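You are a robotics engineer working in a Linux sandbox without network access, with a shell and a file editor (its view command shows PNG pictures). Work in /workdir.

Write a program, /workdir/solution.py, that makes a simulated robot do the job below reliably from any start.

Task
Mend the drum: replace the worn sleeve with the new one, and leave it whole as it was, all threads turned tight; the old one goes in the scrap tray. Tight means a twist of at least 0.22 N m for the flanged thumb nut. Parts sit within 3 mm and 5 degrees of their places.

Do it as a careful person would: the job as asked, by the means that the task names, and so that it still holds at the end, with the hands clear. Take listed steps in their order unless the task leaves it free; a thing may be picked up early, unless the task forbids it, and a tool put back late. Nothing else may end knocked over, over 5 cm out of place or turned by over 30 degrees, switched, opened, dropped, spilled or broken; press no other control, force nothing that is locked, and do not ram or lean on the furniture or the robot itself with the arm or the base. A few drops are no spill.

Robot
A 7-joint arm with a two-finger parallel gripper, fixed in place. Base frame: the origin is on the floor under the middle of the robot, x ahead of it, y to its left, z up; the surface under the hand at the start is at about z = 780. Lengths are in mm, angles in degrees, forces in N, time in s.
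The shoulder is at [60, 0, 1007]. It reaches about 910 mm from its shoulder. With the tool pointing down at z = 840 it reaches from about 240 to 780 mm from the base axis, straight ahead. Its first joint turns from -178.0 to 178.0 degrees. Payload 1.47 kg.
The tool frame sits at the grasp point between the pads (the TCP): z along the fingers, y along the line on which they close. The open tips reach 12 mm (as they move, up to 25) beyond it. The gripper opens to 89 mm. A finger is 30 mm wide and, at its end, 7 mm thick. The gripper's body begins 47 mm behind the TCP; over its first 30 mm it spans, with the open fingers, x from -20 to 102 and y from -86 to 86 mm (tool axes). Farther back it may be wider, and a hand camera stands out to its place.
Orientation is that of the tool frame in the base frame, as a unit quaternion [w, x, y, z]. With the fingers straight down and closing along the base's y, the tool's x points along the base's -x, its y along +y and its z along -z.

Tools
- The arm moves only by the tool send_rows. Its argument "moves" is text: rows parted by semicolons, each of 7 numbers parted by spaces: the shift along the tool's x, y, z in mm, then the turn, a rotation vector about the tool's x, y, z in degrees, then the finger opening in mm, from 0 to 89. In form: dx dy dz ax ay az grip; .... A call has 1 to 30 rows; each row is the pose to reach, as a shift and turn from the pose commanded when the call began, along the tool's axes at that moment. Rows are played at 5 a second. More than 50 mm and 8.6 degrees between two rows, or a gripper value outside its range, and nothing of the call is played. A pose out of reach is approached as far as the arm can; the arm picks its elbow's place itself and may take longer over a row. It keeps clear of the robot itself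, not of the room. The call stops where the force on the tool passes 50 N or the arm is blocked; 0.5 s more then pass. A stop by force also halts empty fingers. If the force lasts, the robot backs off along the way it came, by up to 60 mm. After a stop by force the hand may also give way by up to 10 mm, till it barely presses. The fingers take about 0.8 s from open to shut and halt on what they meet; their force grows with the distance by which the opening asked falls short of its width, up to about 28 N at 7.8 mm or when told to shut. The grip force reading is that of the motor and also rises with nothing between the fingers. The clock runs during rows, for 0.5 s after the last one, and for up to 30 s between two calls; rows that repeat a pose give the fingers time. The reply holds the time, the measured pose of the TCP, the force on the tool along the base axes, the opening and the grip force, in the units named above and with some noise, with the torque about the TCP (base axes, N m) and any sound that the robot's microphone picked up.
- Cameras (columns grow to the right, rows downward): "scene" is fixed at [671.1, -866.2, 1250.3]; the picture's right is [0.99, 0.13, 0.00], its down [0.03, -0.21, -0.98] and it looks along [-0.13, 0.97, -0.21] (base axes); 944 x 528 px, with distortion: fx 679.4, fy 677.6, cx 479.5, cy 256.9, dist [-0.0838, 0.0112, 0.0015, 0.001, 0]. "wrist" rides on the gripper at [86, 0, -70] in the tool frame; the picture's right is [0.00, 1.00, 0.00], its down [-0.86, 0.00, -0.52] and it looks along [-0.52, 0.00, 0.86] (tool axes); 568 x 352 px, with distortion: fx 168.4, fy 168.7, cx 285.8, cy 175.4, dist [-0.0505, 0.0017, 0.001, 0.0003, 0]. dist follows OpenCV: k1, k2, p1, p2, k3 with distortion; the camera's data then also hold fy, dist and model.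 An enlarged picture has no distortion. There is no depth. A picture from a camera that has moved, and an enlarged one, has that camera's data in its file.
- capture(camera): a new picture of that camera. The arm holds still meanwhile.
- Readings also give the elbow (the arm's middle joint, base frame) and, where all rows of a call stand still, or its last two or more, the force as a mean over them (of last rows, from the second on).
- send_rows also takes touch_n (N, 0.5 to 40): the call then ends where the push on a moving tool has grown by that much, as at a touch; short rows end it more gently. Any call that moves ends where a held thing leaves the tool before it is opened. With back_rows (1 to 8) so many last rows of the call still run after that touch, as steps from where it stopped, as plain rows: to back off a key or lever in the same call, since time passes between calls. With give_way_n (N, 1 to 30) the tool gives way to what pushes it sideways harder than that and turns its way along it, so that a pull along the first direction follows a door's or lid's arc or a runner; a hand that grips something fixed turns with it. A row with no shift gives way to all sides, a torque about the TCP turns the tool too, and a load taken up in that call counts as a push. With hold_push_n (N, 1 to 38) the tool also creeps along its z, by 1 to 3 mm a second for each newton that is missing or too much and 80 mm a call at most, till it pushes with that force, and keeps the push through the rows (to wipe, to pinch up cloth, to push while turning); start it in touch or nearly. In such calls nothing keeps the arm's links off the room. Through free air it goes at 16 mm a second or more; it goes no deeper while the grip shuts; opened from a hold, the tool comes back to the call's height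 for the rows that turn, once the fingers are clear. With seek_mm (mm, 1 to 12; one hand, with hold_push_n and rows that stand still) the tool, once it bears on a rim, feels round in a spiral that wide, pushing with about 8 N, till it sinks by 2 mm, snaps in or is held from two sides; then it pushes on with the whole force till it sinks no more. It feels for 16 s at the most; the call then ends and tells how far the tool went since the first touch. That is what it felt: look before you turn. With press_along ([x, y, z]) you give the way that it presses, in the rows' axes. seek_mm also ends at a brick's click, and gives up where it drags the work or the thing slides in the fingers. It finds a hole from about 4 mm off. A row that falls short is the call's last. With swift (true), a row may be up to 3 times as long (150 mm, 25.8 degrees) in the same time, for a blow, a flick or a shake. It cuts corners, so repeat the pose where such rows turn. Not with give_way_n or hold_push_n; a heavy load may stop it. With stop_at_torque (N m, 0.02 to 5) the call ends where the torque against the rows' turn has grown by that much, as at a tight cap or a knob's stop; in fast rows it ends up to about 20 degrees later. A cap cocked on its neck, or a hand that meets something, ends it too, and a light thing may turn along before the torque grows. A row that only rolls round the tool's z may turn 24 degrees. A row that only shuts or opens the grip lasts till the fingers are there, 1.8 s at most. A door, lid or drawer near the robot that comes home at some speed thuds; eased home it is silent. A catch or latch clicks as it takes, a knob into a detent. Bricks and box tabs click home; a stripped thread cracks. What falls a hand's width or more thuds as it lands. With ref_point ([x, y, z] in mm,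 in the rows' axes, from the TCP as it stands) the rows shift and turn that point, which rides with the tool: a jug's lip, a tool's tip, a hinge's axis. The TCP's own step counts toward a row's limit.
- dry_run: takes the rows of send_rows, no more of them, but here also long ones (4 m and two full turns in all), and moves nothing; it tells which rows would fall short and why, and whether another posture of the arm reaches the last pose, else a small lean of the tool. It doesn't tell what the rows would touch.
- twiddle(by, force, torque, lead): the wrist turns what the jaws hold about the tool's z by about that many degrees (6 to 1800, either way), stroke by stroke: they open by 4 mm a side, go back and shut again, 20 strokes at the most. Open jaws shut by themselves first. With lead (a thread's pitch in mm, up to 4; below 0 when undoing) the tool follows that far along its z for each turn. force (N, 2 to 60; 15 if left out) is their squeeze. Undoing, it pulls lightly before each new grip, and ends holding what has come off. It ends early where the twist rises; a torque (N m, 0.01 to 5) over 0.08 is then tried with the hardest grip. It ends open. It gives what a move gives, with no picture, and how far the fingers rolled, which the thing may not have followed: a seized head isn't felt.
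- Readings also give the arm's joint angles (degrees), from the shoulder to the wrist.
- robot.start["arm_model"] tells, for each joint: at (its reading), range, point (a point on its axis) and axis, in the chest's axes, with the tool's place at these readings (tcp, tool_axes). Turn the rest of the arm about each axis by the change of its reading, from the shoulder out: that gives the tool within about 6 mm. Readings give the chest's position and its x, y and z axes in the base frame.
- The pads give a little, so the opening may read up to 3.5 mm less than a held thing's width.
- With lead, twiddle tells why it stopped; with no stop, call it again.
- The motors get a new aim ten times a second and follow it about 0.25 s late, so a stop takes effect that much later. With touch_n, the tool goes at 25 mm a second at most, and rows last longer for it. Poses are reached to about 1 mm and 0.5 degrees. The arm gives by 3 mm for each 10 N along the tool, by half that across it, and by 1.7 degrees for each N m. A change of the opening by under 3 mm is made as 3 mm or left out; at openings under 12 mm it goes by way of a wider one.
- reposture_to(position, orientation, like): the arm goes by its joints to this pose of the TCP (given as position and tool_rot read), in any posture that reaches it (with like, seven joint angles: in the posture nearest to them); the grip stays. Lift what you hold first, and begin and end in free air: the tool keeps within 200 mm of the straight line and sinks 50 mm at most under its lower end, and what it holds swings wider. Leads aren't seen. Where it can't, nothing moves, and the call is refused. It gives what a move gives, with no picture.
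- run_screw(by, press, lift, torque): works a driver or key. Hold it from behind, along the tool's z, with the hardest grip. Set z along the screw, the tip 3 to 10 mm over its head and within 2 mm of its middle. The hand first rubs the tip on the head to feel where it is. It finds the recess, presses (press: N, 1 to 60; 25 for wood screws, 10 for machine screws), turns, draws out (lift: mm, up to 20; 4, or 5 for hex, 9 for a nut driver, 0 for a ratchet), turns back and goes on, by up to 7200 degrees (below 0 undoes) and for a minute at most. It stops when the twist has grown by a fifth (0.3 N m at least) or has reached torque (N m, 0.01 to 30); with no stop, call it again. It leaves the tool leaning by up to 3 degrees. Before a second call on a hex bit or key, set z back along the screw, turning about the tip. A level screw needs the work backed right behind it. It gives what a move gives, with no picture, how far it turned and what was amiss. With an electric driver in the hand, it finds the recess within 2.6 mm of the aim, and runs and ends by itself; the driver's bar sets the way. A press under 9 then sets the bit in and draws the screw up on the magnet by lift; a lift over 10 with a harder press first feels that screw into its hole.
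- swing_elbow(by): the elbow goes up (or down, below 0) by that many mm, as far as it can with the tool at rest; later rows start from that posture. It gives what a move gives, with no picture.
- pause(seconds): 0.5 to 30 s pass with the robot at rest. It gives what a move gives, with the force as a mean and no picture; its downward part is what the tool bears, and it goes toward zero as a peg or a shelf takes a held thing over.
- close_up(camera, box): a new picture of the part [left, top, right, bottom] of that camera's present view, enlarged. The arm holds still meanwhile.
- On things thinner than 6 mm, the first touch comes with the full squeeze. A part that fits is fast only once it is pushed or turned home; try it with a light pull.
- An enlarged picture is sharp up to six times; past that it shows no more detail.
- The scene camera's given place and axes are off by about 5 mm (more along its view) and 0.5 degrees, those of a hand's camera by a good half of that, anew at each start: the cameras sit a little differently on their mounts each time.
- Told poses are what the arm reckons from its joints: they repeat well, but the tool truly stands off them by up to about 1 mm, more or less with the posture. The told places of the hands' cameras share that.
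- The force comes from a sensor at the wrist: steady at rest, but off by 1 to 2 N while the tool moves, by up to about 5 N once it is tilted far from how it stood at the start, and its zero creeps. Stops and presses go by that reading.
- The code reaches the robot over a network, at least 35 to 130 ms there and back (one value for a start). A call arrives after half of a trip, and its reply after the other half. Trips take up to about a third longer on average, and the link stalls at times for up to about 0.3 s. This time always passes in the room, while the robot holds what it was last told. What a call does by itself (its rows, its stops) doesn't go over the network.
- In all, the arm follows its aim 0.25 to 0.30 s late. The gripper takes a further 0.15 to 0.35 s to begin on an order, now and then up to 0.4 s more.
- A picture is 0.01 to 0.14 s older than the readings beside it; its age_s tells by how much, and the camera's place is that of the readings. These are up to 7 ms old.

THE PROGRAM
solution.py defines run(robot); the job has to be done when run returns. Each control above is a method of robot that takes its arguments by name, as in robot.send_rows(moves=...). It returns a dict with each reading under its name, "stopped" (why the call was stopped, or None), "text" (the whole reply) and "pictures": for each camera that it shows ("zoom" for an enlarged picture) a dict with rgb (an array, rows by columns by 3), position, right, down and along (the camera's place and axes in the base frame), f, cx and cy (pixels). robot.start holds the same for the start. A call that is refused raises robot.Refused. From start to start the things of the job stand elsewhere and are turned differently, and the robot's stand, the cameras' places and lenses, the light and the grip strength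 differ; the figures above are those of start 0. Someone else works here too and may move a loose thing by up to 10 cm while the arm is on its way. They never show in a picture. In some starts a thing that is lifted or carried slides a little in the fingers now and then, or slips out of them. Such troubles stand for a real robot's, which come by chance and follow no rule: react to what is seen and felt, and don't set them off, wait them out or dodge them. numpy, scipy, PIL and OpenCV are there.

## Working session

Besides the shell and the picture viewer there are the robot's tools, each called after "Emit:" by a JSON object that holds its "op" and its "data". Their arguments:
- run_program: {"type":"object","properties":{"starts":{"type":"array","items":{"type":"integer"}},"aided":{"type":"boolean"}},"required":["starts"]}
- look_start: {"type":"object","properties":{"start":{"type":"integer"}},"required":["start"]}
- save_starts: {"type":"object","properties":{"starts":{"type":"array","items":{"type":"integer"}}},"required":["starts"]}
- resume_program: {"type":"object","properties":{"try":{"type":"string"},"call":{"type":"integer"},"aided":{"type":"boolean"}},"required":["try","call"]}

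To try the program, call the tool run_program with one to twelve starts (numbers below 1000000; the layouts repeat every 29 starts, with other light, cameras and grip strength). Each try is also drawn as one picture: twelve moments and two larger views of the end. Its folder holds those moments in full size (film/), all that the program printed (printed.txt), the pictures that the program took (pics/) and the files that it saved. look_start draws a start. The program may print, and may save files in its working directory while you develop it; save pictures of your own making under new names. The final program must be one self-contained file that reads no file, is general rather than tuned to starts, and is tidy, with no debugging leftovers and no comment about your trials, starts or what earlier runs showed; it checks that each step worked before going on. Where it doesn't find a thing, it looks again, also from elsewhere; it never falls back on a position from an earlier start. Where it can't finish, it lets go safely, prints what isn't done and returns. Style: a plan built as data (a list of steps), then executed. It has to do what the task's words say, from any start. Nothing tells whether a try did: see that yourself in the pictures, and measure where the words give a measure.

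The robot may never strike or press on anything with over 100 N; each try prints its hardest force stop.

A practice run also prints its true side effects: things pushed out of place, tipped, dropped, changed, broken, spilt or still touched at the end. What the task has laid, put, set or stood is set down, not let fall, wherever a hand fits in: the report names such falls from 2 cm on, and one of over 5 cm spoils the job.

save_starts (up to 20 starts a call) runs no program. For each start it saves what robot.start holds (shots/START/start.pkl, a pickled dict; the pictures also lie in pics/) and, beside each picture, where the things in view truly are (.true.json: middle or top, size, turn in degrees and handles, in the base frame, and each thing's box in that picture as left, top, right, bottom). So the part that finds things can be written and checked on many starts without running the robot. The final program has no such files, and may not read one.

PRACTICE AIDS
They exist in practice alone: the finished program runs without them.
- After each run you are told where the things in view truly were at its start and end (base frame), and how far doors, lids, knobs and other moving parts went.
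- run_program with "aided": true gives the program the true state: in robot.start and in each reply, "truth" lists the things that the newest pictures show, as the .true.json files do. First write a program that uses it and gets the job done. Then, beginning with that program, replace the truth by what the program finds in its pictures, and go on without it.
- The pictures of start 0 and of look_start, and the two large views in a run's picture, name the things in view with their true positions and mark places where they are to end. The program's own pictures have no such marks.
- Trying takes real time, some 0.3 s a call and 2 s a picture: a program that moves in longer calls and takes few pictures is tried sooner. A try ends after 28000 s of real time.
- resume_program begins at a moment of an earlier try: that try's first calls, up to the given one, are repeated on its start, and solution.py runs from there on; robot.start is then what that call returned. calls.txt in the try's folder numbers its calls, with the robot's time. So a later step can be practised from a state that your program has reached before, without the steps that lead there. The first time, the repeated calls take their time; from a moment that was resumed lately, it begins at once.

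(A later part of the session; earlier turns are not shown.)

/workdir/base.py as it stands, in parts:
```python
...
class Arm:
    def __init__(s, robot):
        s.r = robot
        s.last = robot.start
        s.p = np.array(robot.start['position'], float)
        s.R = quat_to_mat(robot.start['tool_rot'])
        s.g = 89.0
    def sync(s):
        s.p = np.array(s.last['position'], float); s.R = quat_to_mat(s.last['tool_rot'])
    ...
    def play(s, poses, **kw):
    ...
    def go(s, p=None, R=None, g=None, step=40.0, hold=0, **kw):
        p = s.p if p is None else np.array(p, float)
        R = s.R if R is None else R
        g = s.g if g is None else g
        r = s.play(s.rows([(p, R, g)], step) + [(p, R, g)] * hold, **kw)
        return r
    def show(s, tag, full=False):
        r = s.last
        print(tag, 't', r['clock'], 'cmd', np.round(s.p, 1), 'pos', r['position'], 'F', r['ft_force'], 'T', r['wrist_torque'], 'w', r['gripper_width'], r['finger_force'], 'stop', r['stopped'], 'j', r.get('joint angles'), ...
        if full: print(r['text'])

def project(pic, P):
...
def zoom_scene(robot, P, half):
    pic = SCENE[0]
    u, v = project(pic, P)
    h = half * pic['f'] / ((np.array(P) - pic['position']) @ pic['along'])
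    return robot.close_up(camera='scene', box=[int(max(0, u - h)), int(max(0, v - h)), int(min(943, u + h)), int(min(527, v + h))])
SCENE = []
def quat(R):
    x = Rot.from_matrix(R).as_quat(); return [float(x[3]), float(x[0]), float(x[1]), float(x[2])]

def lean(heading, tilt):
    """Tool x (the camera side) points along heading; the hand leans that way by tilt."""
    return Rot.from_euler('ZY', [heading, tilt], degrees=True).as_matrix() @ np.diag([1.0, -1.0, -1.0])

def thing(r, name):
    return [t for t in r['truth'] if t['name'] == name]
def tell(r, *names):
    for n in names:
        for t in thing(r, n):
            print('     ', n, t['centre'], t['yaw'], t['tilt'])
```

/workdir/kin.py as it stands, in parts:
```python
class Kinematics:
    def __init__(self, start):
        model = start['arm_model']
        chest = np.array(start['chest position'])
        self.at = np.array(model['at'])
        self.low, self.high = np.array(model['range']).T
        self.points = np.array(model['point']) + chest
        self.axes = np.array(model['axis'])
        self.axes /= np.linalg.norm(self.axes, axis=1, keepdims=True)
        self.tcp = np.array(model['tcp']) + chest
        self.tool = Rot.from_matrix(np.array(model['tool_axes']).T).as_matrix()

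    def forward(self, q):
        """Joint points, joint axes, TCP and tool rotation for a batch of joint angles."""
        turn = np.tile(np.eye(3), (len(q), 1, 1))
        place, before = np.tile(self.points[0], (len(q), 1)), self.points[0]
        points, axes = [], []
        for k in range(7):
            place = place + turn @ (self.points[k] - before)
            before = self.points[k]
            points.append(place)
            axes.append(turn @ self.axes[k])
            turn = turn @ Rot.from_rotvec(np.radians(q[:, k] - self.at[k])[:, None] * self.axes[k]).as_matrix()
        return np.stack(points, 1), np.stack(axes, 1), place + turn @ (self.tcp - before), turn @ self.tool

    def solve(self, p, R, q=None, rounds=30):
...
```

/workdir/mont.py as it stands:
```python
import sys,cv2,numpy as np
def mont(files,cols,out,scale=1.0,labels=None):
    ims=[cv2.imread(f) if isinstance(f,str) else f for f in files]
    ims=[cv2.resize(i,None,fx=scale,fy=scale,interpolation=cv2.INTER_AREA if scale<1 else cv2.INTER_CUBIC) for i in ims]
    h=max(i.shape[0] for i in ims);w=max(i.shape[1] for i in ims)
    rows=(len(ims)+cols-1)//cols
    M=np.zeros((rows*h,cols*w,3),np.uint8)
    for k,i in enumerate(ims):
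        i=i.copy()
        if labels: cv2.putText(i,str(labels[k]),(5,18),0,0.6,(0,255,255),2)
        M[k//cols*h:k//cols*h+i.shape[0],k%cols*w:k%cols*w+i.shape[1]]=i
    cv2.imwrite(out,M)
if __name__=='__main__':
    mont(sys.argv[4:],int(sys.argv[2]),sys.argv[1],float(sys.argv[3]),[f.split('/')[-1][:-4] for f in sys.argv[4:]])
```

Emit:
{"op": "run_program", "data": {"starts": [0,1,2,3,4,5], "aided": true}}

```text
start 0: the program ran to its end; ended at 12 s after 12 calls; force stops 0; side effects: none; picture: runs/006_start0/film.png
truly, at the start (base frame, mm): arbor block middle [596.0, 297.0, 867.0], turned -47.0 degrees; new sleeve middle [718.0, 167.0, 796.0], turned -43.0 degrees; spacer ring middle [596.0, 297.0, 848.0], turned -47.0 degrees; blue sleeve middle [596.0, 297.0, 870.0], turned -47.0 degrees; spacer ring middle [596.0, 297.0, 892.0], turned -47.0 degrees; yellow sleeve middle [596.0, 297.0, 914.0], turned -47.0 degrees; flanged thumb nut middle [596.0, 297.0, 940.0], turned -47.0 degrees; worn sleeve middle [596.0, 297.0, 826.0], turned -47.0 degrees; scrap top [452.0, 398.0, 784.0], turned -63.0 degrees
truly, at the end (base frame, mm): arbor block middle [596.0, 297.0, 867.0], turned -47.0 degrees; new sleeve middle [718.0, 167.0, 796.0], turned -43.0 degrees; spacer ring middle [596.0, 297.0, 848.0], turned -47.0 degrees; blue sleeve middle [596.0, 297.0, 870.0], turned -47.0 degrees; spacer ring middle [596.0, 297.0, 892.0], turned -47.0 degrees; yellow sleeve middle [596.0, 297.0, 914.0], turned -47.0 degrees; flanged thumb nut middle [596.0, 297.0, 940.0], turned -47.0 degrees; worn sleeve middle [596.0, 297.0, 826.0], turned -47.0 degrees; scrap top [452.0, 398.0, 784.0], turned -63.0 degrees; wooden holder middle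 [509.0, 141.0, 859.0], turned -45.0 degrees; scrap tray middle [452.0, 398.0, 797.0], turned -63.0 degrees
[ 29. -40.   0. 129.   0.  76.  -0.][ True] t 2.9 cmd [ 347.1  158.7 1129.9] pos [347.1, 158.7, 1129.9] F [0.2, 0.0, 0.0] T [0.01, 0.01, 0.02] w 88.8 0.1 stop None j [28.9, -40.3, 0.0, 129.2, 0.0, 76.3, 0.0] []
[ -0. -40.   0. 129.   0.  76.  -0.][ True] t 4.5 cmd [ 3.8780e+02 -1.0000e+00  1.1301e+03] pos [387.3, -1.0, 1129.9] F [0.0, 0.0, 0.0] T [0.0, -0.01, 0.0] w 88.8 0.0 stop None j [13.8, -41.3, -8.7, 129.3, -7.7, 76.8, 7.6] []
[ 8.  2.  0. 99.  0. 54. -0.][ True] t 6.4 cmd [ 638.5   83.  1120.2] pos [638.7, 83.4, 1121.5] F [-0.1, -0.1, 0.5] T [0.01, -0.01, 0.01] w 88.8 0.1 stop None j [18.2, 1.6, -10.2, 98.8, 0.4, 54.6, -0.2] []
[29.  2.  0. 99.  0. 54. -0.][ True] t 8.1 cmd [ 571.2  283.3 1120.2] pos [570.8, 283.9, 1120.8] F [0.1, -0.2, 0.0] T [0.04, 0.0, 0.0] w 88.8 0.0 stop None j [28.0, 1.4, 1.2, 99.3, -0.4, 54.1, 0.5] []
[50.  2.  0. 99.  0. 54. -0.][ True] t 9.7 cmd [ 437.1  446.5 1120.2] pos [436.7, 447.0, 1121.2] F [0.0, 0.0, -0.4] T [0.02, -0.03, 0.0] w 88.8 0.1 stop None j [37.8, 1.4, 12.3, 99.2, -0.8, 54.2, 0.5] []
[ 58. -40.   0. 129.   0.  76.  -0.][ True] t 11.6 cmd [ 232.9  278.6 1130.1] pos [232.0, 278.6, 1129.4] F [-0.2, -0.4, 0.0] T [0.06, -0.02, 0.0] w 88.8 0.1 stop None j [45.7, -41.4, 7.9, 129.7, 7.0, 76.2, -6.7] []

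start 1: the program ran to its end; ended at 12 s after 12 calls; force stops 0; side effects: none; picture: runs/006_start1/film.png
truly, at the start (base frame, mm): arbor block middle [650.0, 129.0, 867.0], turned -102.0 degrees; new sleeve middle [674.0, 2.0, 796.0], turned -73.0 degrees; spacer ring middle [650.0, 129.0, 848.0], turned -102.0 degrees; blue sleeve middle [650.0, 129.0, 870.0], turned -102.0 degrees; spacer ring middle [650.0, 129.0, 892.0], turned -102.0 degrees; yellow sleeve middle [650.0, 129.0, 914.0], turned -102.0 degrees; flanged thumb nut middle [650.0, 129.0, 940.0], turned -102.0 degrees; worn sleeve middle [650.0, 129.0, 826.0], turned -102.0 degrees; scrap top [616.0, 321.0, 784.0], turned -87.0 degrees
truly, at the end (base frame, mm): arbor block middle [650.0, 129.0, 867.0], turned -102.0 degrees; new sleeve middle [674.0, 2.0, 796.0], turned -73.0 degrees; spacer ring middle [650.0, 129.0, 848.0], turned -102.0 degrees; blue sleeve middle [650.0, 129.0, 870.0], turned -102.0 degrees; spacer ring middle [650.0, 129.0, 892.0], turned -102.0 degrees; yellow sleeve middle [650.0, 129.0, 914.0], turned -102.0 degrees; flanged thumb nut middle [650.0, 129.0, 940.0], turned -102.0 degrees; worn sleeve middle [650.0, 129.0, 826.0], turned -102.0 degrees; scrap top [616.0, 321.0, 784.0], turned -87.0 degrees; wooden holder middle [510.0, 140.0, 859.0], turned -90.0 degrees
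[ 12. -42.   0. 130.   0.  77.  -0.][ True] t 3.1 cmd [ 371.2   68.1 1130.4] pos [371.2, 68.1, 1130.4] F [0.1, -0.2, 0.3] T [0.03, 0.04, 0.02] w 88.9 0.0 stop None j [11.9, -42.3, 0.3, 130.2, 0.2, 77.0, -0.2] []
[-18. -42.   0. 130.   0.  77.  -0.][ True] t 4.7 cmd [ 364.2  -96.  1130.1] pos [364.7, -96.4, 1129.3] F [0.0, -0.1, 0.2] T [0.04, 0.03, 0.03] w 88.9 0.0 stop None j [-3.1, -42.7, -8.8, 130.0, -8.0, 77.7, 7.6] []
[ -9.  -0.   0. 101.   0.  54.  -0.][ True] t 6.6 cmd [ 628.8  -87.9 1120.2] pos [629.8, -87.5, 1119.3] F [0.2, -0.1, 0.9] T [0.02, 0.06, 0.04] w 88.9 0.0 stop None j [2.3, 0.3, -11.0, 100.5, 0.0, 54.6, 0.0] []
[ 12.  -0.   0. 101.   0.  54.  -0.][ True] t 8.3 cmd [ 622.3  122.9 1120.2] pos [622.7, 123.2, 1119.6] F [0.2, -0.4, 1.1] T [0.06, 0.08, 0.06] w 88.9 0.2 stop None j [12.3, -0.2, 0.0, 101.1, 0.2, 53.9, 0.0] []
[ 33.  -0.   0. 101.   0.  54.  -0.][ True] t 10.2 cmd [ 540.2  317.3 1120.2] pos [540.2, 318.0, 1119.6] F [0.3, -0.3, 0.4] T [0.04, 0.07, 0.03] w 88.9 0.2 stop None j [22.5, 0.0, 11.0, 100.8, 0.0, 54.4, -0.1] []
[ 42. -42.   0. 130.   0.  77.  -0.][ True] t 12.2 cmd [ 296.4  214.2 1130.1] pos [296.0, 214.2, 1130.3] F [0.5, 0.1, 0.1] T [0.01, 0.09, 0.02] w 88.9 0.1 stop None j [29.1, -42.9, 7.9, 130.1, 7.4, 77.5, -7.1] []

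start 2: the program ran to its end; ended at 0 s after 1 calls; force stops 0; side effects: none; picture: runs/006_start2/film.png
truly, at the start (base frame, mm): arbor block middle [448.0, -382.0, 867.0], turned -141.0 degrees; new sleeve middle [261.0, -532.0, 796.0], turned -129.0 degrees; spacer ring middle [448.0, -382.0, 848.0], turned -141.0 degrees; blue sleeve middle [448.0, -382.0, 870.0], turned -141.0 degrees; spacer ring middle [448.0, -382.0, 892.0], turned -141.0 degrees; yellow sleeve middle [448.0, -382.0, 914.0], turned -141.0 degrees; flanged thumb nut middle [448.0, -382.0, 940.0], turned -141.0 degrees; worn sleeve middle [448.0, -382.0, 826.0], turned -141.0 degrees; scrap top [565.0, -274.0, 784.0], turned -133.0 degrees
truly, at the end (base frame, mm): arbor block middle [448.0, -382.0, 867.0], turned -141.0 degrees; new sleeve middle [261.0, -532.0, 796.0], turned -129.0 degrees; spacer ring middle [448.0, -382.0, 848.0], turned -141.0 degrees; blue sleeve middle [448.0, -382.0, 870.0], turned -141.0 degrees; spacer ring middle [448.0, -382.0, 892.0], turned -141.0 degrees; yellow sleeve middle [448.0, -382.0, 914.0], turned -141.0 degrees; flanged thumb nut middle [448.0, -382.0, 940.0], turned -141.0 degrees; worn sleeve middle [448.0, -382.0, 826.0], turned -141.0 degrees; scrap top [565.0, -274.0, 784.0], turned -133.0 degrees
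refused it found no way there; nothing moved

start 3: the program ran to its end; ended at 12 s after 12 calls; force stops 0; side effects: none; picture: runs/006_start3/film.png
truly, at the start (base frame, mm): arbor block middle [527.0, 359.0, 867.0], turned -63.0 degrees; new sleeve middle [680.0, 207.0, 796.0], turned -43.0 degrees; spacer ring middle [527.0, 359.0, 848.0], turned -63.0 degrees; blue sleeve middle [527.0, 359.0, 870.0], turned -63.0 degrees; spacer ring middle [527.0, 359.0, 892.0], turned -63.0 degrees; yellow sleeve middle [527.0, 359.0, 914.0], turned -63.0 degrees; flanged thumb nut middle [527.0, 359.0, 940.0], turned -63.0 degrees; worn sleeve middle [527.0, 359.0, 826.0], turned -63.0 degrees; scrap top [343.0, 524.0, 784.0], turned -13.0 degrees; wooden holder middle [438.0, 212.0, 859.0], turned -45.0 degrees; scrap tray middle [343.0, 524.0, 797.0], turned -13.0 degrees
truly, at the end (base frame, mm): arbor block middle [527.0, 359.0, 867.0], turned -63.0 degrees; new sleeve middle [680.0, 207.0, 796.0], turned -43.0 degrees; spacer ring middle [527.0, 359.0, 848.0], turned -63.0 degrees; blue sleeve middle [527.0, 359.0, 870.0], turned -63.0 degrees; spacer ring middle [527.0, 359.0, 892.0], turned -63.0 degrees; yellow sleeve middle [527.0, 359.0, 914.0], turned -63.0 degrees; flanged thumb nut middle [527.0, 359.0, 940.0], turned -63.0 degrees; worn sleeve middle [527.0, 359.0, 826.0], turned -63.0 degrees; scrap top [343.0, 524.0, 784.0], turned -13.0 degrees; wooden holder middle [438.0, 212.0, 859.0], turned -45.0 degrees
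[ 38. -45.   0. 132.   0.  78.  -0.][ True] t 3.1 cmd [ 300.8  185.3 1130.1] pos [300.8, 185.3, 1130.1] F [0.2, 0.2, 0.1] T [-0.04, 0.03, 0.0] w 88.8 0.0 stop None j [36.1, -45.0, 0.8, 131.5, 0.9, 78.6, -1.0] []
[  6. -45.   0. 132.   0.  78.  -0.][ True] t 4.7 cmd [ 362.1   34.4 1130.1] pos [362.0, 33.7, 1130.5] F [0.1, 0.2, 0.0] T [-0.02, 0.01, -0.01] w 88.8 0.1 stop None j [21.1, -46.1, -8.5, 131.7, -8.4, 79.0, 8.3] []
[ 16.  -3.   0. 104.  -0.  54.  -0.][ True] t 6.7 cmd [ 599.2  153.7 1120.2] pos [599.6, 153.4, 1120.1] F [0.3, -0.2, -0.2] T [0.03, 0.03, 0.02] w 88.8 0.1 stop None j [26.3, -3.3, -10.0, 104.5, -1.2, 53.5, 0.7] []
[ 38.  -3.   0. 104.  -0.  54.  -0.][ True] t 8.3 cmd [ 504.5  341.7 1120.2] pos [505.2, 340.9, 1121.0] F [0.9, -0.1, -0.2] T [0.02, 0.1, 0.03] w 88.8 0.1 stop None j [35.7, -3.3, 1.9, 104.5, -0.7, 53.5, 0.6] []
[ 59.  -3.   0. 104.  -0.  54.  -0.][ True] t 10.0 cmd [ 347.2  481.6 1120.2] pos [348.5, 481.1, 1120.2] F [0.5, 0.4, -0.1] T [-0.05, 0.06, 0.01] w 88.8 0.1 stop None j [45.4, -3.2, 13.5, 104.4, 0.3, 53.7, 0.1] []
[ 69. -45.   0. 132.   0.  78.  -0.][ True] t 12.0 cmd [ 170.9  283.2 1130.1] pos [171.5, 283.3, 1129.4] F [-0.2, 0.1, -0.1] T [-0.01, -0.03, -0.02] w 88.8 0.1 stop None j [53.9, -46.2, 8.5, 132.0, 8.3, 78.6, -8.3] []

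start 4: the program ran to its end; ended at 14 s after 12 calls; force stops 0; side effects: none; picture: runs/006_start4/film.png
truly, at the start (base frame, mm): arbor block middle [552.0, 19.0, 867.0], turned -61.0 degrees; new sleeve middle [665.0, -3.0, 796.0], turned -105.0 degrees; spacer ring middle [552.0, 19.0, 848.0], turned -61.0 degrees; blue sleeve middle [552.0, 19.0, 870.0], turned -61.0 degrees; spacer ring middle [552.0, 19.0, 892.0], turned -61.0 degrees; yellow sleeve middle [552.0, 19.0, 914.0], turned -61.0 degrees; flanged thumb nut middle [552.0, 19.0, 940.0], turned -61.0 degrees; worn sleeve middle [552.0, 19.0, 826.0], turned -61.0 degrees; scrap top [618.0, 397.0, 784.0], turned -98.0 degrees; wooden holder middle [510.0, 190.0, 859.0], turned -90.0 degrees
truly, at the end (base frame, mm): arbor block middle [552.0, 19.0, 867.0], turned -61.0 degrees; new sleeve middle [665.0, -3.0, 796.0], turned -105.0 degrees; spacer ring middle [552.0, 19.0, 848.0], turned -61.0 degrees; blue sleeve middle [552.0, 19.0, 870.0], turned -61.0 degrees; spacer ring middle [552.0, 19.0, 892.0], turned -61.0 degrees; yellow sleeve middle [552.0, 19.0, 914.0], turned -61.0 degrees; flanged thumb nut middle [552.0, 19.0, 940.0], turned -61.0 degrees; worn sleeve middle [552.0, 19.0, 826.0], turned -61.0 degrees; scrap top [618.0, 397.0, 784.0], turned -98.0 degrees; wooden holder middle [510.0, 190.0, 859.0], turned -90.0 degrees
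[  2. -51.   0. 134.   0.  82.  -0.][ True] t 3.5 cmd [ 334.9   10.2 1130.5] pos [334.9, 10.2, 1130.5] F [0.3, -0.4, 0.2] T [0.07, 0.05, 0.02] w 88.9 0.0 stop None j [2.8, -50.6, -0.5, 134.1, -0.2, 81.7, 0.1] []
[-32. -51.   0. 134.   0.  82.  -0.][ True] t 5.3 cmd [ 294.5 -143.7 1130.1] pos [293.3, -142.9, 1130.3] F [-0.3, -0.1, 0.6] T [0.04, 0.0, 0.0] w 88.9 0.0 stop None j [-14.3, -52.4, -8.9, 134.4, -9.9, 82.5, 11.1] []
[-24. -22.   0. 122.   0.  54.  -0.][ True] t 7.0 cmd [ 485.5 -185.1 1120.2] pos [485.0, -185.2, 1120.3] F [0.5, -0.4, 0.7] T [0.09, 0.1, 0.02] w 88.9 0.0 stop None j [-8.0, -22.5, -12.8, 122.2, -7.4, 54.9, 5.7] []
[  2. -22.   0. 122.   0.  54.  -0.][ True] t 8.6 cmd [ 523.7   17.9 1120.2] pos [523.5, 17.6, 1120.3] F [0.9, -0.7, 0.1] T [0.08, 0.13, 0.04] w 88.9 0.1 stop None j [4.7, -21.9, -1.8, 122.5, -1.8, 54.4, 1.4] []
[ 28. -22.   0. 122.   0.  54.  -0.][ True] t 11.1 cmd [ 470.   217.3 1120.2] pos [471.2, 216.7, 1120.1] F [0.7, -0.7, 0.3] T [0.09, 0.11, 0.06] w 88.9 0.0 stop None j [17.6, -22.1, 8.5, 122.6, 4.7, 54.1, -3.4] []
[ 36. -51.   0. 134.   0.  82.  -0.][ True] t 13.5 cmd [ 282.8  161.3 1130.1] pos [284.3, 162.4, 1128.9] F [0.5, -0.2, -0.4] T [0.04, 0.06, 0.02] w 88.9 0.1 stop None j [23.1, -51.0, 6.8, 134.2, 7.2, 81.8, -7.7] []

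start 5: the program ran to its end; ended at 14 s after 12 calls; force stops 0; side effects: none; picture: runs/006_start5/film.png
truly, at the start (base frame, mm): arbor block middle [391.0, 548.0, 867.0], turned -3.0 degrees; new sleeve middle [479.0, 557.0, 796.0], turned -4.0 degrees; spacer ring middle [391.0, 548.0, 848.0], turned -3.0 degrees; blue sleeve middle [391.0, 548.0, 870.0], turned -3.0 degrees; spacer ring middle [391.0, 548.0, 892.0], turned -3.0 degrees; yellow sleeve middle [391.0, 548.0, 914.0], turned -3.0 degrees; flanged thumb nut middle [391.0, 548.0, 940.0], turned -3.0 degrees; worn sleeve middle [391.0, 548.0, 826.0], turned -3.0 degrees; scrap top [48.0, 519.0, 784.0], turned -8.0 degrees; scrap tray middle [48.0, 519.0, 797.0], turned -8.0 degrees; wooden holder middle [310.0, 410.0, 859.0], turned 0.0 degrees
truly, at the end (base frame, mm): arbor block middle [391.0, 548.0, 867.0], turned -3.0 degrees; new sleeve middle [479.0, 557.0, 796.0], turned -4.0 degrees; spacer ring middle [391.0, 548.0, 848.0], turned -3.0 degrees; blue sleeve middle [391.0, 548.0, 870.0], turned -3.0 degrees; spacer ring middle [391.0, 548.0, 892.0], turned -3.0 degrees; yellow sleeve middle [391.0, 548.0, 914.0], turned -3.0 degrees; flanged thumb nut middle [391.0, 548.0, 940.0], turned -3.0 degrees; worn sleeve middle [391.0, 548.0, 826.0], turned -3.0 degrees; scrap top [48.0, 519.0, 784.0], turned -8.0 degrees; wooden holder middle [310.0, 410.0, 859.0], turned 0.0 degrees; scrap tray middle [48.0, 519.0, 797.0], turned -8.0 degrees
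[ 59. -35.   0. 126.   0.  74.  -0.][ True] t 2.5 cmd [ 243.4  303.5 1130.5] pos [243.4, 303.5, 1130.5] F [-0.2, 0.4, -0.2] T [-0.06, -0.02, 0.0] w 88.8 0.0 stop None j [57.3, -35.1, 1.1, 125.9, 0.8, 74.3, -0.6] []
[ 32. -35.   0. 126.   0.  74.  -0.][ True] t 4.0 cmd [ 362.5  186.1 1130.1] pos [363.3, 186.6, 1129.5] F [-0.2, 0.1, 0.5] T [-0.03, 0.01, 0.0] w 88.8 0.1 stop None j [43.1, -35.6, -7.9, 126.2, -5.7, 74.0, 5.3] []
[39.  7.  0. 92.  0. 56. -0.][ True] t 6.9 cmd [ 536.1  384.3 1120.2] pos [535.9, 384.6, 1120.9] F [-0.4, -0.4, 0.5] T [0.03, 0.0, 0.01] w 88.8 0.0 stop None j [45.3, 7.0, -6.9, 92.4, 1.4, 55.5, -0.9] []
[59.  7.  0. 92.  0. 56. -0.][ True] t 8.8 cmd [ 376.3  523.7 1120.2] pos [375.7, 524.9, 1120.6] F [-0.2, 0.2, 0.3] T [-0.03, 0.0, -0.01] w 88.8 0.0 stop None j [55.2, 7.1, 4.2, 92.3, -1.2, 55.5, 0.9] []
[79.  7.  0. 92.  0. 56. -0.][ True] t 11.4 cmd [ 178.6  600.3 1120.2] pos [179.1, 600.9, 1120.4] F [-0.3, 0.0, 0.2] T [-0.01, -0.04, -0.01] w 88.8 0.0 stop None j [64.5, 7.3, 15.5, 92.4, -2.8, 55.4, 1.9] []
[ 86. -35.   0. 126.   0.  74.  -0.][ True] t 13.5 cmd [  83.9  354.5 1130.1] pos [84.6, 354.1, 1129.7] F [0.1, -0.1, 0.6] T [-0.02, 0.02, 0.01] w 88.8 0.0 stop None j [71.9, -36.2, 9.4, 126.4, 7.4, 74.1, -7.1] []
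```

```bash
cd /workdir; ls runs; python3 mont.py v/a.jpg 3 1.15 runs/006*/pics/0[0-9][1-9]_wrist.png runs/008*/pics/0[0-9][1-9]_wrist.png
```

```text
003_start0
004_start0
005_start0
006_start0
006_start1
006_start2
006_start3
006_start4
006_start5[ WARN:0@0.250] global loadsave.cpp:275 findDecoder imread_('runs/008*/pics/0[0-9][1-9]_wrist.png'): can't open/read file: check file path/integrity
Traceback (most recent call last):
  File "/workdir/mont.py", line 14, in <module>
    mont(sys.argv[4:],int(sys.argv[2]),sys.argv[1],float(sys.argv[3]),[f.split('/')[-1][:-4] for f in sys.argv[4:]])
    ~~~~^^^^^^^^^^^^^^^^^^^^^^^^^^^^^^^^^^^^^^^^^^^^^^^^^^^^^^^^^^^^^^^^^^^^^^^^^^^^^^^^^^^^^^^^^^^^^^^^^^^^^^^^^^^^
  File "/workdir/mont.py", line 4, in mont
    ims=[cv2.resize(i,None,fx=scale,fy=scale,interpolation=cv2.INTER_AREA if scale<1 else cv2.INTER_CUBIC) for i in ims]
         ~~~~~~~~~~^^^^^^^^^^^^^^^^^^^^^^^^^^^^^^^^^^^^^^^^^^^^^^^^^^^^^^^^^^^^^^^^^^^^^^^^^^^^^^^^^^^^^^^
cv2.error: OpenCV(4.12.0) /io/opencv/modules/imgproc/src/resize.cpp:4208: error: (-215:Assertion failed) !ssize.empty() in function 'resize'
```

View /workdir/v/a.jpg

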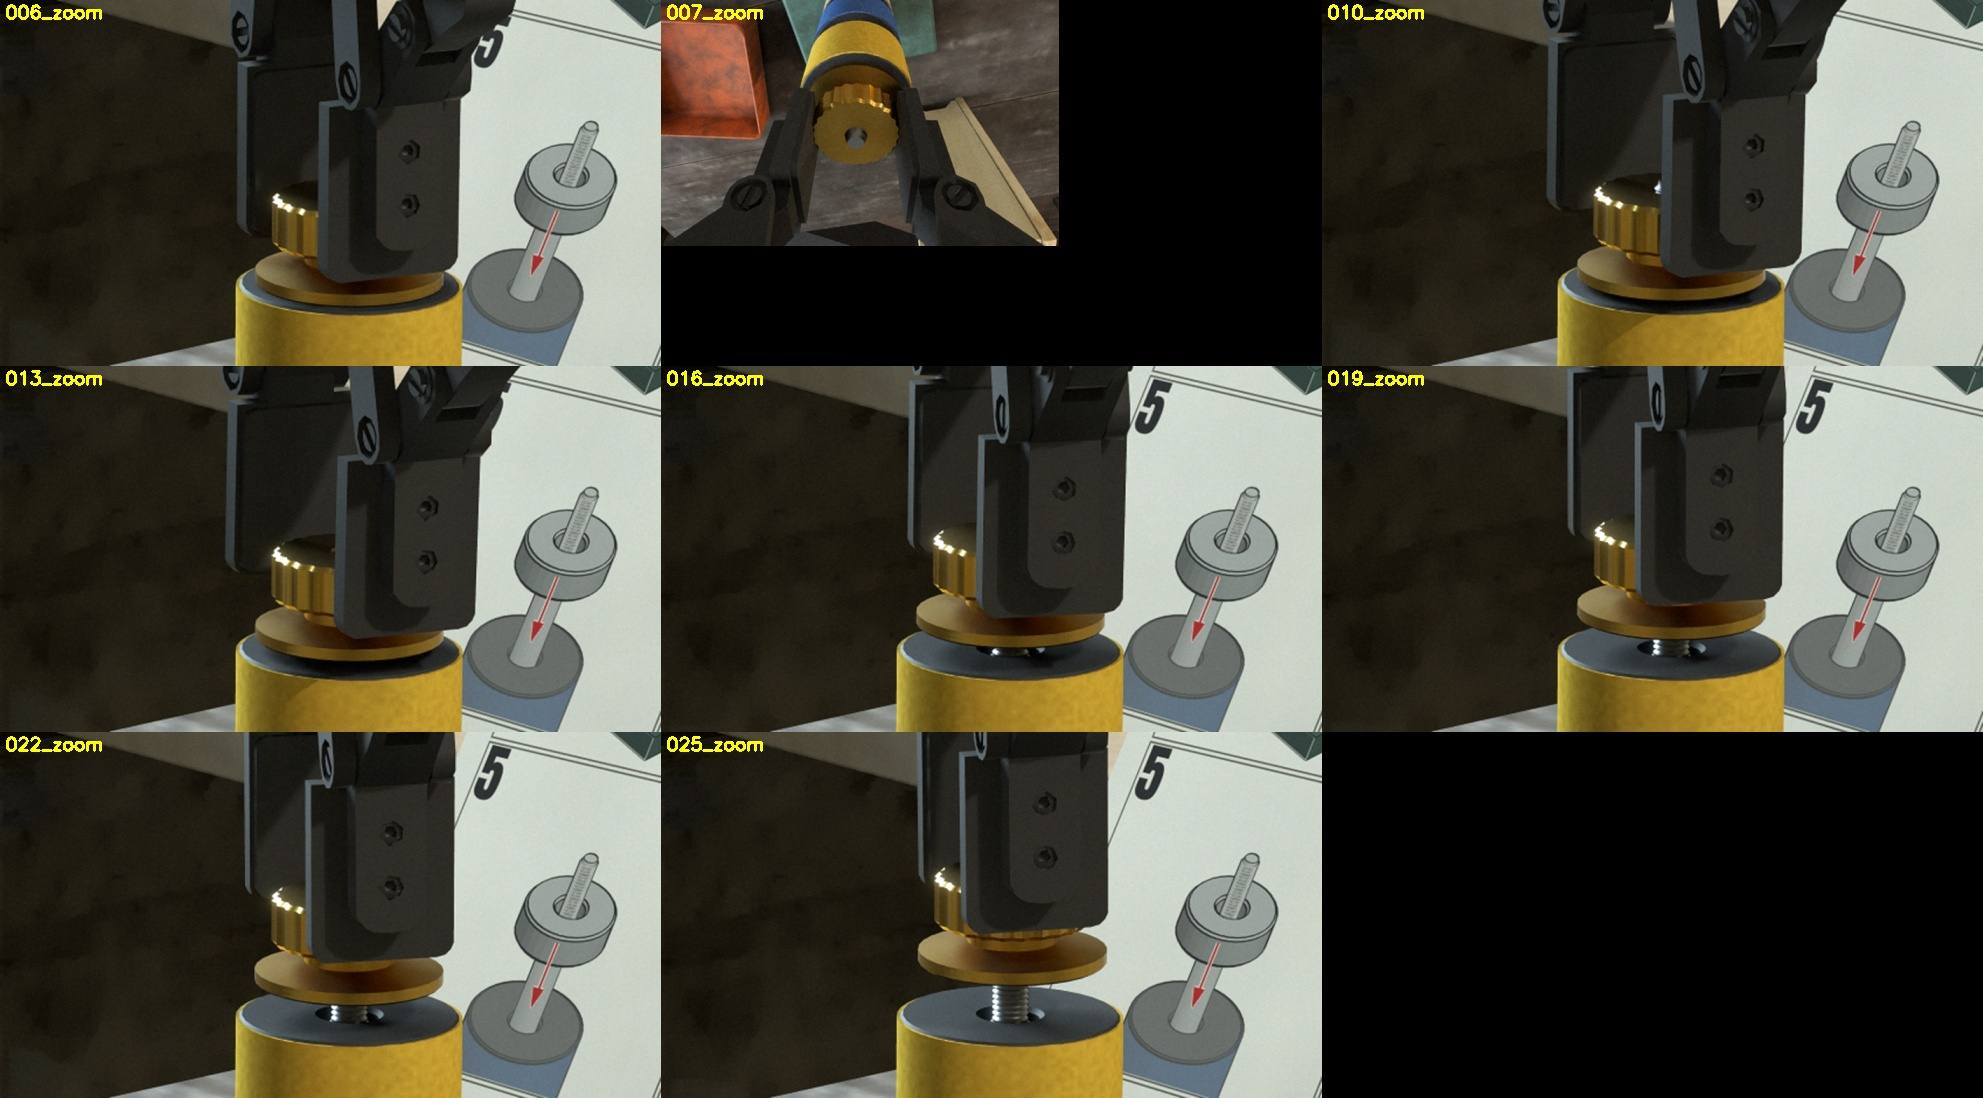

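```bash
cd /workdir && python3 mont.py v/a.jpg 3 1.15 $(ls runs/006_start1/pics/*_wrist.png | tail -6) $(ls runs/006_start5/pics/*_wrist.png | tail -6)
```

```text
(no output)
```

View /workdir/v/a.jpg

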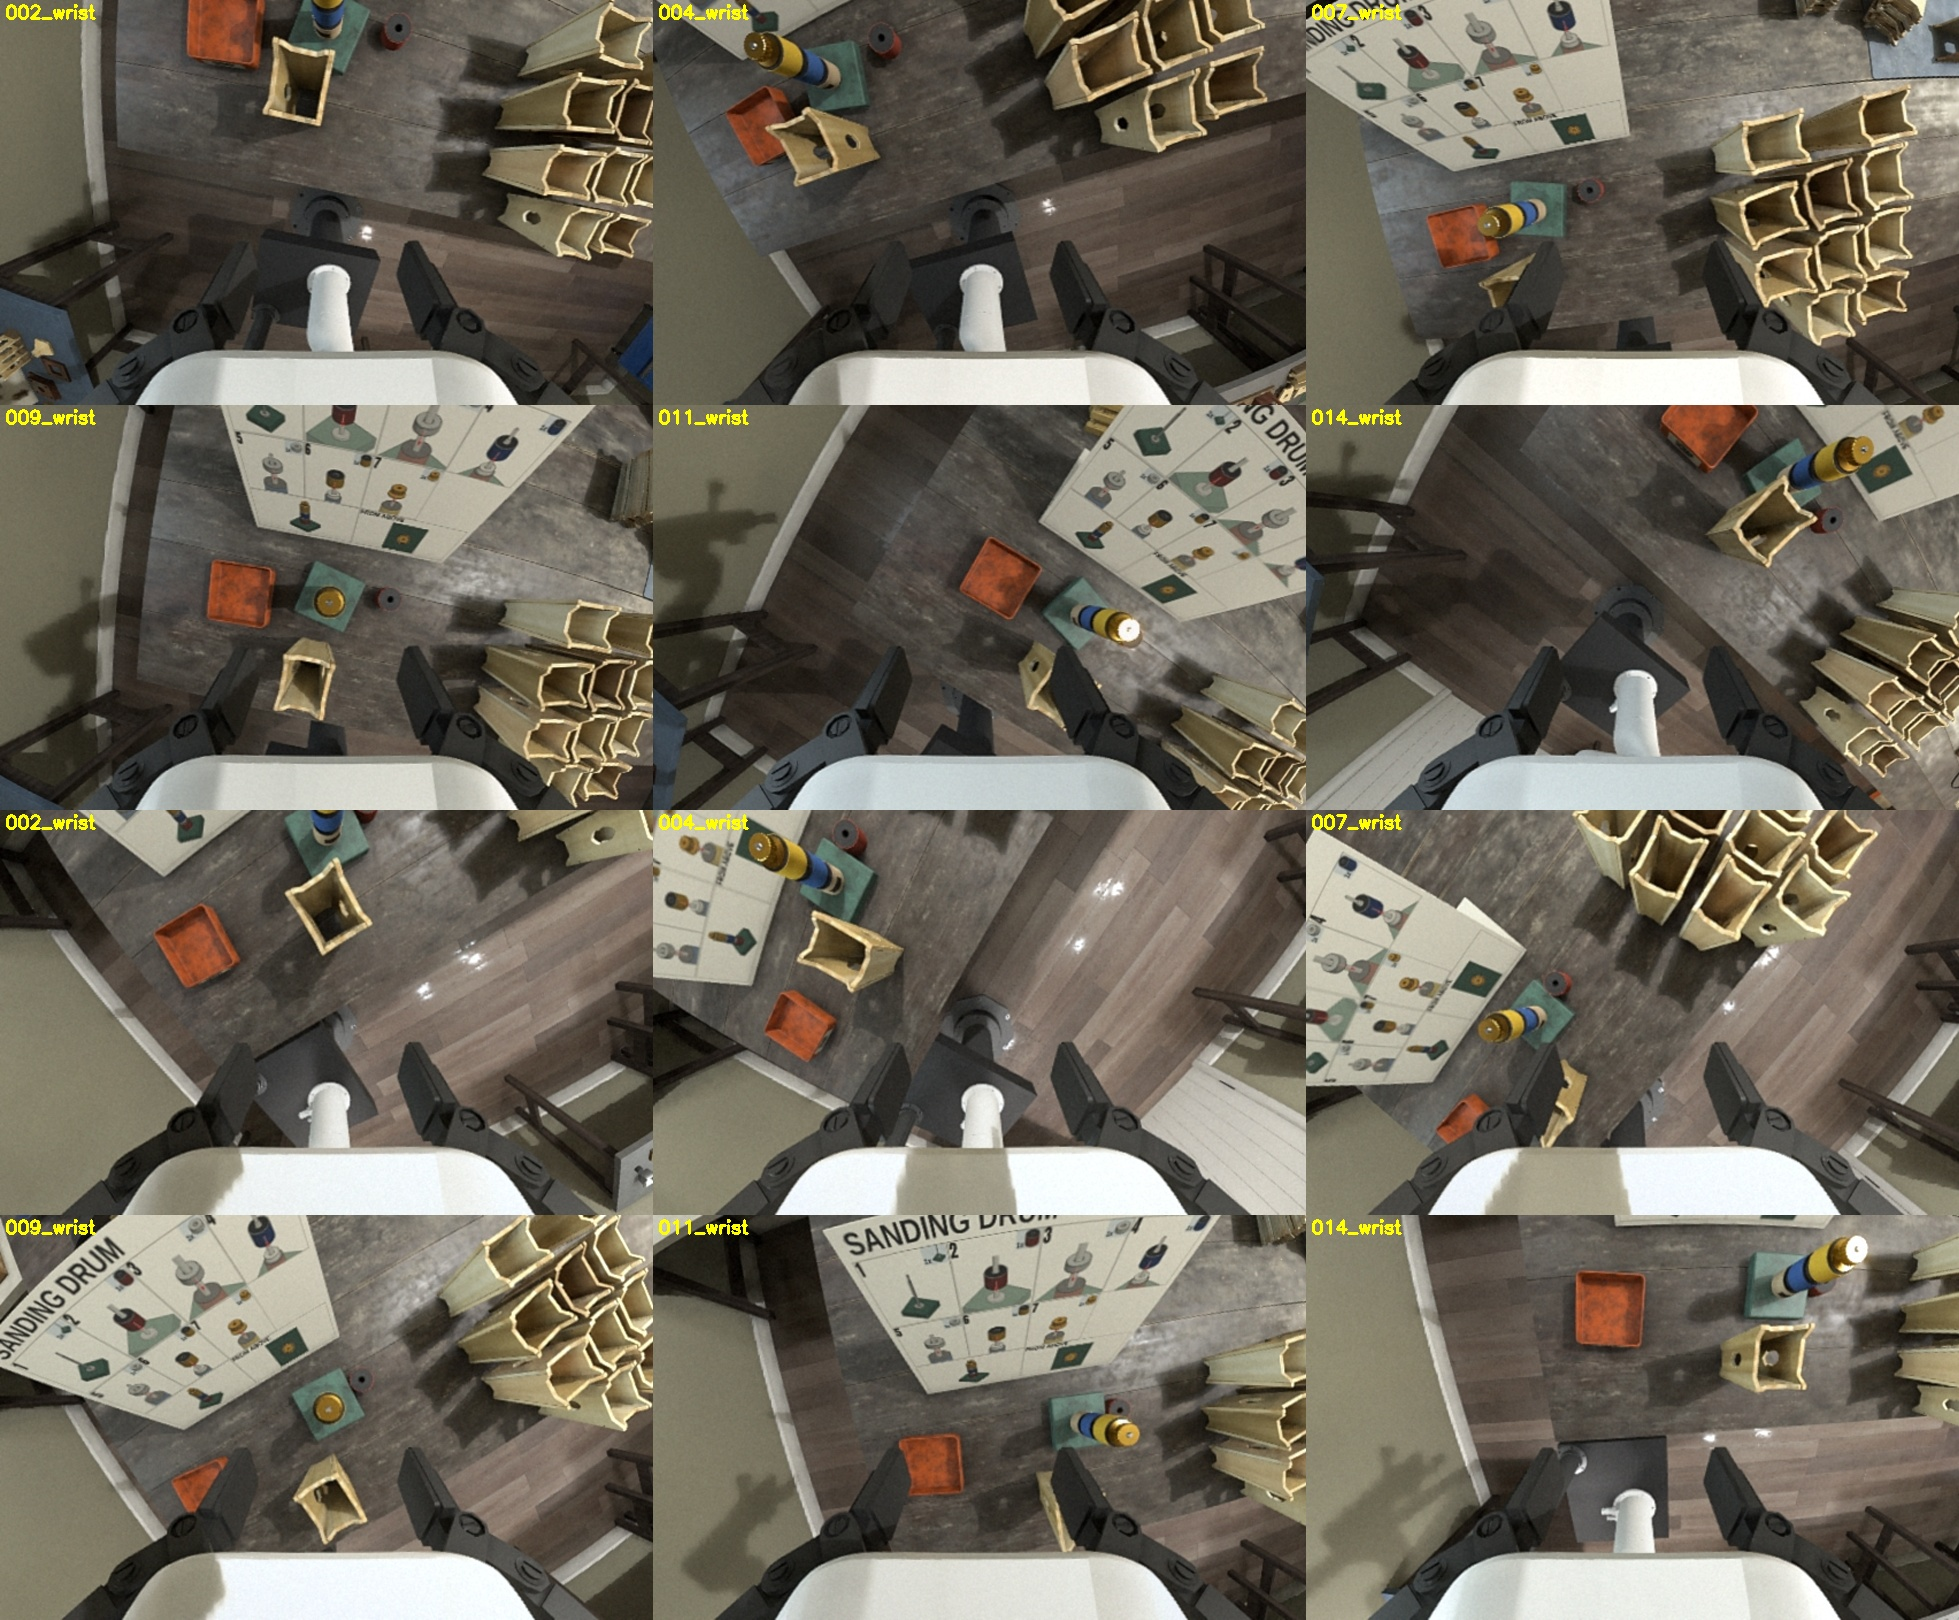

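```bash
cd /workdir && cat > t5.py <<'E'
import sys, time
def run(robot):
    log = open('log.txt', 'w'); so = sys.stdout; sys.stdout = log
    shots = []
    try:
        work(robot, shots)
    finally:
        sys.stdout = so; log.close()
        pickle.dump(shots, open('shots.pkl', 'wb'))

def work(robot, shots):
    np.set_printoptions(suppress=True)
    a = Arm(robot)
    K = Kinematics(robot.start)
    SCENE.append(robot.start['pictures']['scene'])
    c = np.array([596, 297, 0.])
    Z = np.array([0, 0, 1.])
    def snap(tag, P, half, scene=False):
        cam = a.p + a.R @ [86, 0, -70]
        pic = dict(robot.start['pictures']['wrist'], position=cam, right=a.R[:, 1], down=a.R @ [-.855, 0, -.5186], along=a.R @ [-.5186, 0, .855])
        u, v = project(pic, P); h = half * 168 / ((P - cam) @ pic['along'])
        r = robot.close_up(camera='wrist', box=[int(max(0, u - h)), int(max(0, v - h)), int(min(567, u + h)), int(min(351, v + h))])
        shots.append(dict(tag=tag, pic=r['pictures']['zoom'], truth=r['truth'], pos=a.last['position'], rot=a.last['tool_rot']))
        if scene: zoom_scene(robot, P, 70)
        return r
    def find(name, near):
        return min(thing(a.last, name), key=lambda t: np.linalg.norm(np.array(t['centre']) - near))
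    R = lean(29, 0)
    p = c + 1100 * Z
    for like in ([a.last['joint angles'][0], -20, a.last['joint angles'][2], 90, 0, 90, 0],):
        h0 = np.degrees(np.arctan2(a.p[1], a.p[0] - 60))
        a.last = robot.reposture_to(position=list(a.p), orientation=quat(lean(h0, 0))); a.sync()
    a.last = robot.reposture_to(position=list(p), orientation=quat(R), like=list(K.solve(p, R)[0][0])); a.sync(); a.show('rep')
    robot.capture(camera='wrist')
    def roll(h0, h1, z0, z1, g, step=23.5, **kw):
        n = int(np.ceil(abs(h1 - h0) / step))
        a.play([(c + (z0 + (z1 - z0) * k / n) * Z, lean(h0 + (h1 - h0) * k / n, 0), g) for k in range(1, n + 1)], **kw)
    def roll(by, rise, g, step=23.5, **kw):
        n = int(np.ceil(abs(by) / step))
        a.last = robot.send_rows(moves='; '.join('0 0 %.3f 0 0 %.2f %.1f' % (-rise * k / n, -by * k / n, g) for k in range(1, n + 1)), **kw)
        a.p = a.p + rise * Z; a.R = Rot.from_euler('z', by, degrees=True).as_matrix() @ a.R; a.g = g
        if a.last['stopped']: a.sync()
    a.go(c + 990 * Z, R, 60, hold=2); a.show('above'); snap('cal', c + 950 * Z, 35)
    roll(135, 0, 60); a.show('cal'); snap('cal', c + 950 * Z, 35)
    roll(-270, 0, 60); a.show('cal'); snap('cal', c + 950 * Z, 35)
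    a.go(c + 961 * Z, g=46, step=10); a.show('at'); snap('cal', c + 950 * Z, 35)
    for k in range(16):
        a.go(g=24); a.show('grip')
        roll(270, 0.75, 24); a.show('undo'); tell(a.last, 'flanged thumb nut', 'arbor block')
        if k >= 9:
            p0, R0 = a.p.copy(), a.R.copy()
            a.go(p0 + 4 * Z, step=1, touch_n=4); a.show('pull')
            if not a.last['stopped'] and a.last['ft_force'][2] > -3: break
            a.go(p0, R0)
        a.go(g=46)
        roll(-270, 0, 46); a.show('back')
    znut = a.p[2]
    a.go(a.p + 30 * Z, step=5, touch_n=8); a.show('lifted'); tell(a.last, 'flanged thumb nut')
    snap('nut held', a.p - 15 * Z, 35, True)
    def uv(u, v): return np.array([(u + v) * .7071, (u - v) * .7071, 0])
    s = uv(470, 130); Rn = lean(135, 0)
    a.go(s + 1020 * Z, Rn); a.go(s + 820 * Z); a.show('over spot')
    a.go(s + 806 * Z, step=1.5, touch_n=3); a.show('down'); a.go(g=60); tell(a.last, 'flanged thumb nut')
    a.go(s + 1020 * Z, Rn)
    G = np.array([0, 0, 10.])
    Rd = lean(160, 40)
    def at(xy, z, R): return np.array([xy[0], xy[1], z]) - R @ G
    parts = [('yellow sleeve', 898, 28, 50, uv(440, 30)), ('spacer ring', 886, 22, 40, uv(440, -60)), ('blue sleeve', 854, 28, 50, uv(350, 100)), ('spacer ring', 842, 22, 40, uv(350, 10)), ('worn sleeve', 810, 28, 50, None)]
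    for name, z, up, dia, s in parts:
        a.go(at(c, 1000, Rd), Rd, 66, hold=2); a.show('over ' + name); snap('tip', c + 945 * Z, 30)
        a.go(at(c, z + up, Rd), step=15, hold=1); a.show('at'); snap('at ' + name, c + (z + 16) * Z, 35)
        a.go(g=dia - 12); a.show('grip'); snap('grip ' + name, c + (z + 16) * Z, 35, True)
        a.go(at(c, 965 + up, Rd), step=5, touch_n=8); a.show('lifted'); tell(a.last, name, 'arbor block')
        snap('held ' + name, c + 970 * Z, 40)
        a.go(at(c, 1000, Rd), Rd)
        zs = 780
        if s is None: s, zs = np.array(thing(a.last, 'scrap')[0]['top']), 784
        a.go(at(s, 1000, Rd), Rd); a.go(at(s, zs + up + 8, Rd)); a.show('over spot')
        a.go(at(s, zs + up - 5, Rd), step=1.5, touch_n=3); a.show('down'); a.go(g=66); a.show('open'); tell(a.last, name)
        snap('parked ' + name, np.array([s[0], s[1], zs + 12]), 35)
        a.go(at(s, 1000, Rd), Rd)
    robot.capture(camera='scene')
    parts[-1] = ('new sleeve', 810, 28, 50, np.array([718, 167, 0]))
    for name, z, up, dia, s in parts[::-1]:
        R = lean(255, 40) if name == 'new sleeve' else Rd
        if name == 'new sleeve':
            a.go(at(c, 1060, Rd), Rd)
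            a.go(at(c, 1060, lean(90, 0)), lean(90, 0)); a.go(at(c, 1060, lean(-40, 0)), lean(-40, 0))
        a.go(at(s, 1000, R), R, 66); r = robot.capture(camera='wrist'); shots.append(dict(tag='wide', pic=r['pictures']['wrist'], truth=r['truth'], pos=a.last['position'], rot=a.last['tool_rot']))
        a.go(at(s, 870, R), R, 66, hold=1)
        s = np.array(find(name, [s[0], s[1], 790])['centre']); snap('before ' + name, s, 40)
        a.go(at(s, 870, R)); a.go(at(s, 780 + up, R), step=15, hold=1); a.show('at ' + name)
        a.go(g=dia - 12); a.show('grip')
        a.go(at(s, 1000, R))
        if name == 'new sleeve':
            a.go(at(c, 1060, lean(-40, 0)), lean(-40, 0)); a.go(at(c, 1060, lean(90, 0)), lean(90, 0)); a.go(at(c, 1060, Rd), Rd)
        a.go(at(c, 965 + up, Rd), Rd, hold=2); a.show('over arbor'); r = snap('thread ' + name, c + 970 * Z, 40)
        t = min(thing(r, name), key=lambda t: -t['centre'][2]); print(t)
        off = c - t['centre']; off[2] = 0
        a.go(at(c + off, 960 + up, Rd)); 
        a.go(at(c + off, 920 + up, Rd), step=3, touch_n=5); a.show('threaded')
        a.go(at(c + off, z + up + 5, Rd), Rd, step=5, touch_n=6); a.show('slid')
        a.go(at(c + off, z + up - 4, Rd), Rd, step=1.5, touch_n=3); a.show('seated')
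        a.go(g=66); tell(a.last, name, 'arbor block')
        a.go(at(c, 1000, Rd), Rd, step=25)
    s = uv(470, 130)
    a.go(s + 1020 * Z, Rn, 60); a.go(s + 860 * Z); snap('before nut', s + 790 * Z, 40)
    s = np.array(thing(a.last, 'flanged thumb nut')[0]['centre']) * [1, 1, 0]
    a.go(s + 811 * Z, step=15, hold=1); a.go(g=24); a.show('grip nut')
    a.go(s + 1020 * Z); Rt = lean(164, 0); a.go(c + 1020 * Z, Rt); a.go(c + 992 * Z, hold=2)
    r = snap('thread nut', c + 965 * Z, 40); t = thing(r, 'flanged thumb nut')[0]; print(t)
    off = c - t['centre']; off[2] = 0
    a.go(c + off + 990 * Z); a.go(c + off + 962 * Z, step=1.5, touch_n=4); a.show('nut on'); tell(a.last, 'flanged thumb nut')
    snap('nut on', c + 950 * Z, 35, True)
    for k in range(16):
        roll(-270, -0.75, 24, step=23.5 if k < 9 else 10, stop_at_torque=0.15); a.show('screw'); tell(a.last, 'flanged thumb nut', 'arbor block')
        if a.last['stopped']:
            print(a.last['text']); break
        z = a.p[2]
        a.go(g=46); roll(270, 0, 46); a.go(c + z * Z, Rt); a.go(g=24); a.show('grip')
    for k in range(8):
        roll(-4, 0, 0, step=2); a.show('tight'); tell(a.last, 'flanged thumb nut', 'arbor block')
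        if abs(a.last['wrist_torque'][2]) > 0.4: break
    a.go(g=60); a.go(a.p + 100 * Z)
    r = zoom_scene(robot, c + 880 * Z, 110)
    for t in r['truth']: print(t)
E
cat base.py kin.py t5.py > solution.py
```

```text
(no output)
```

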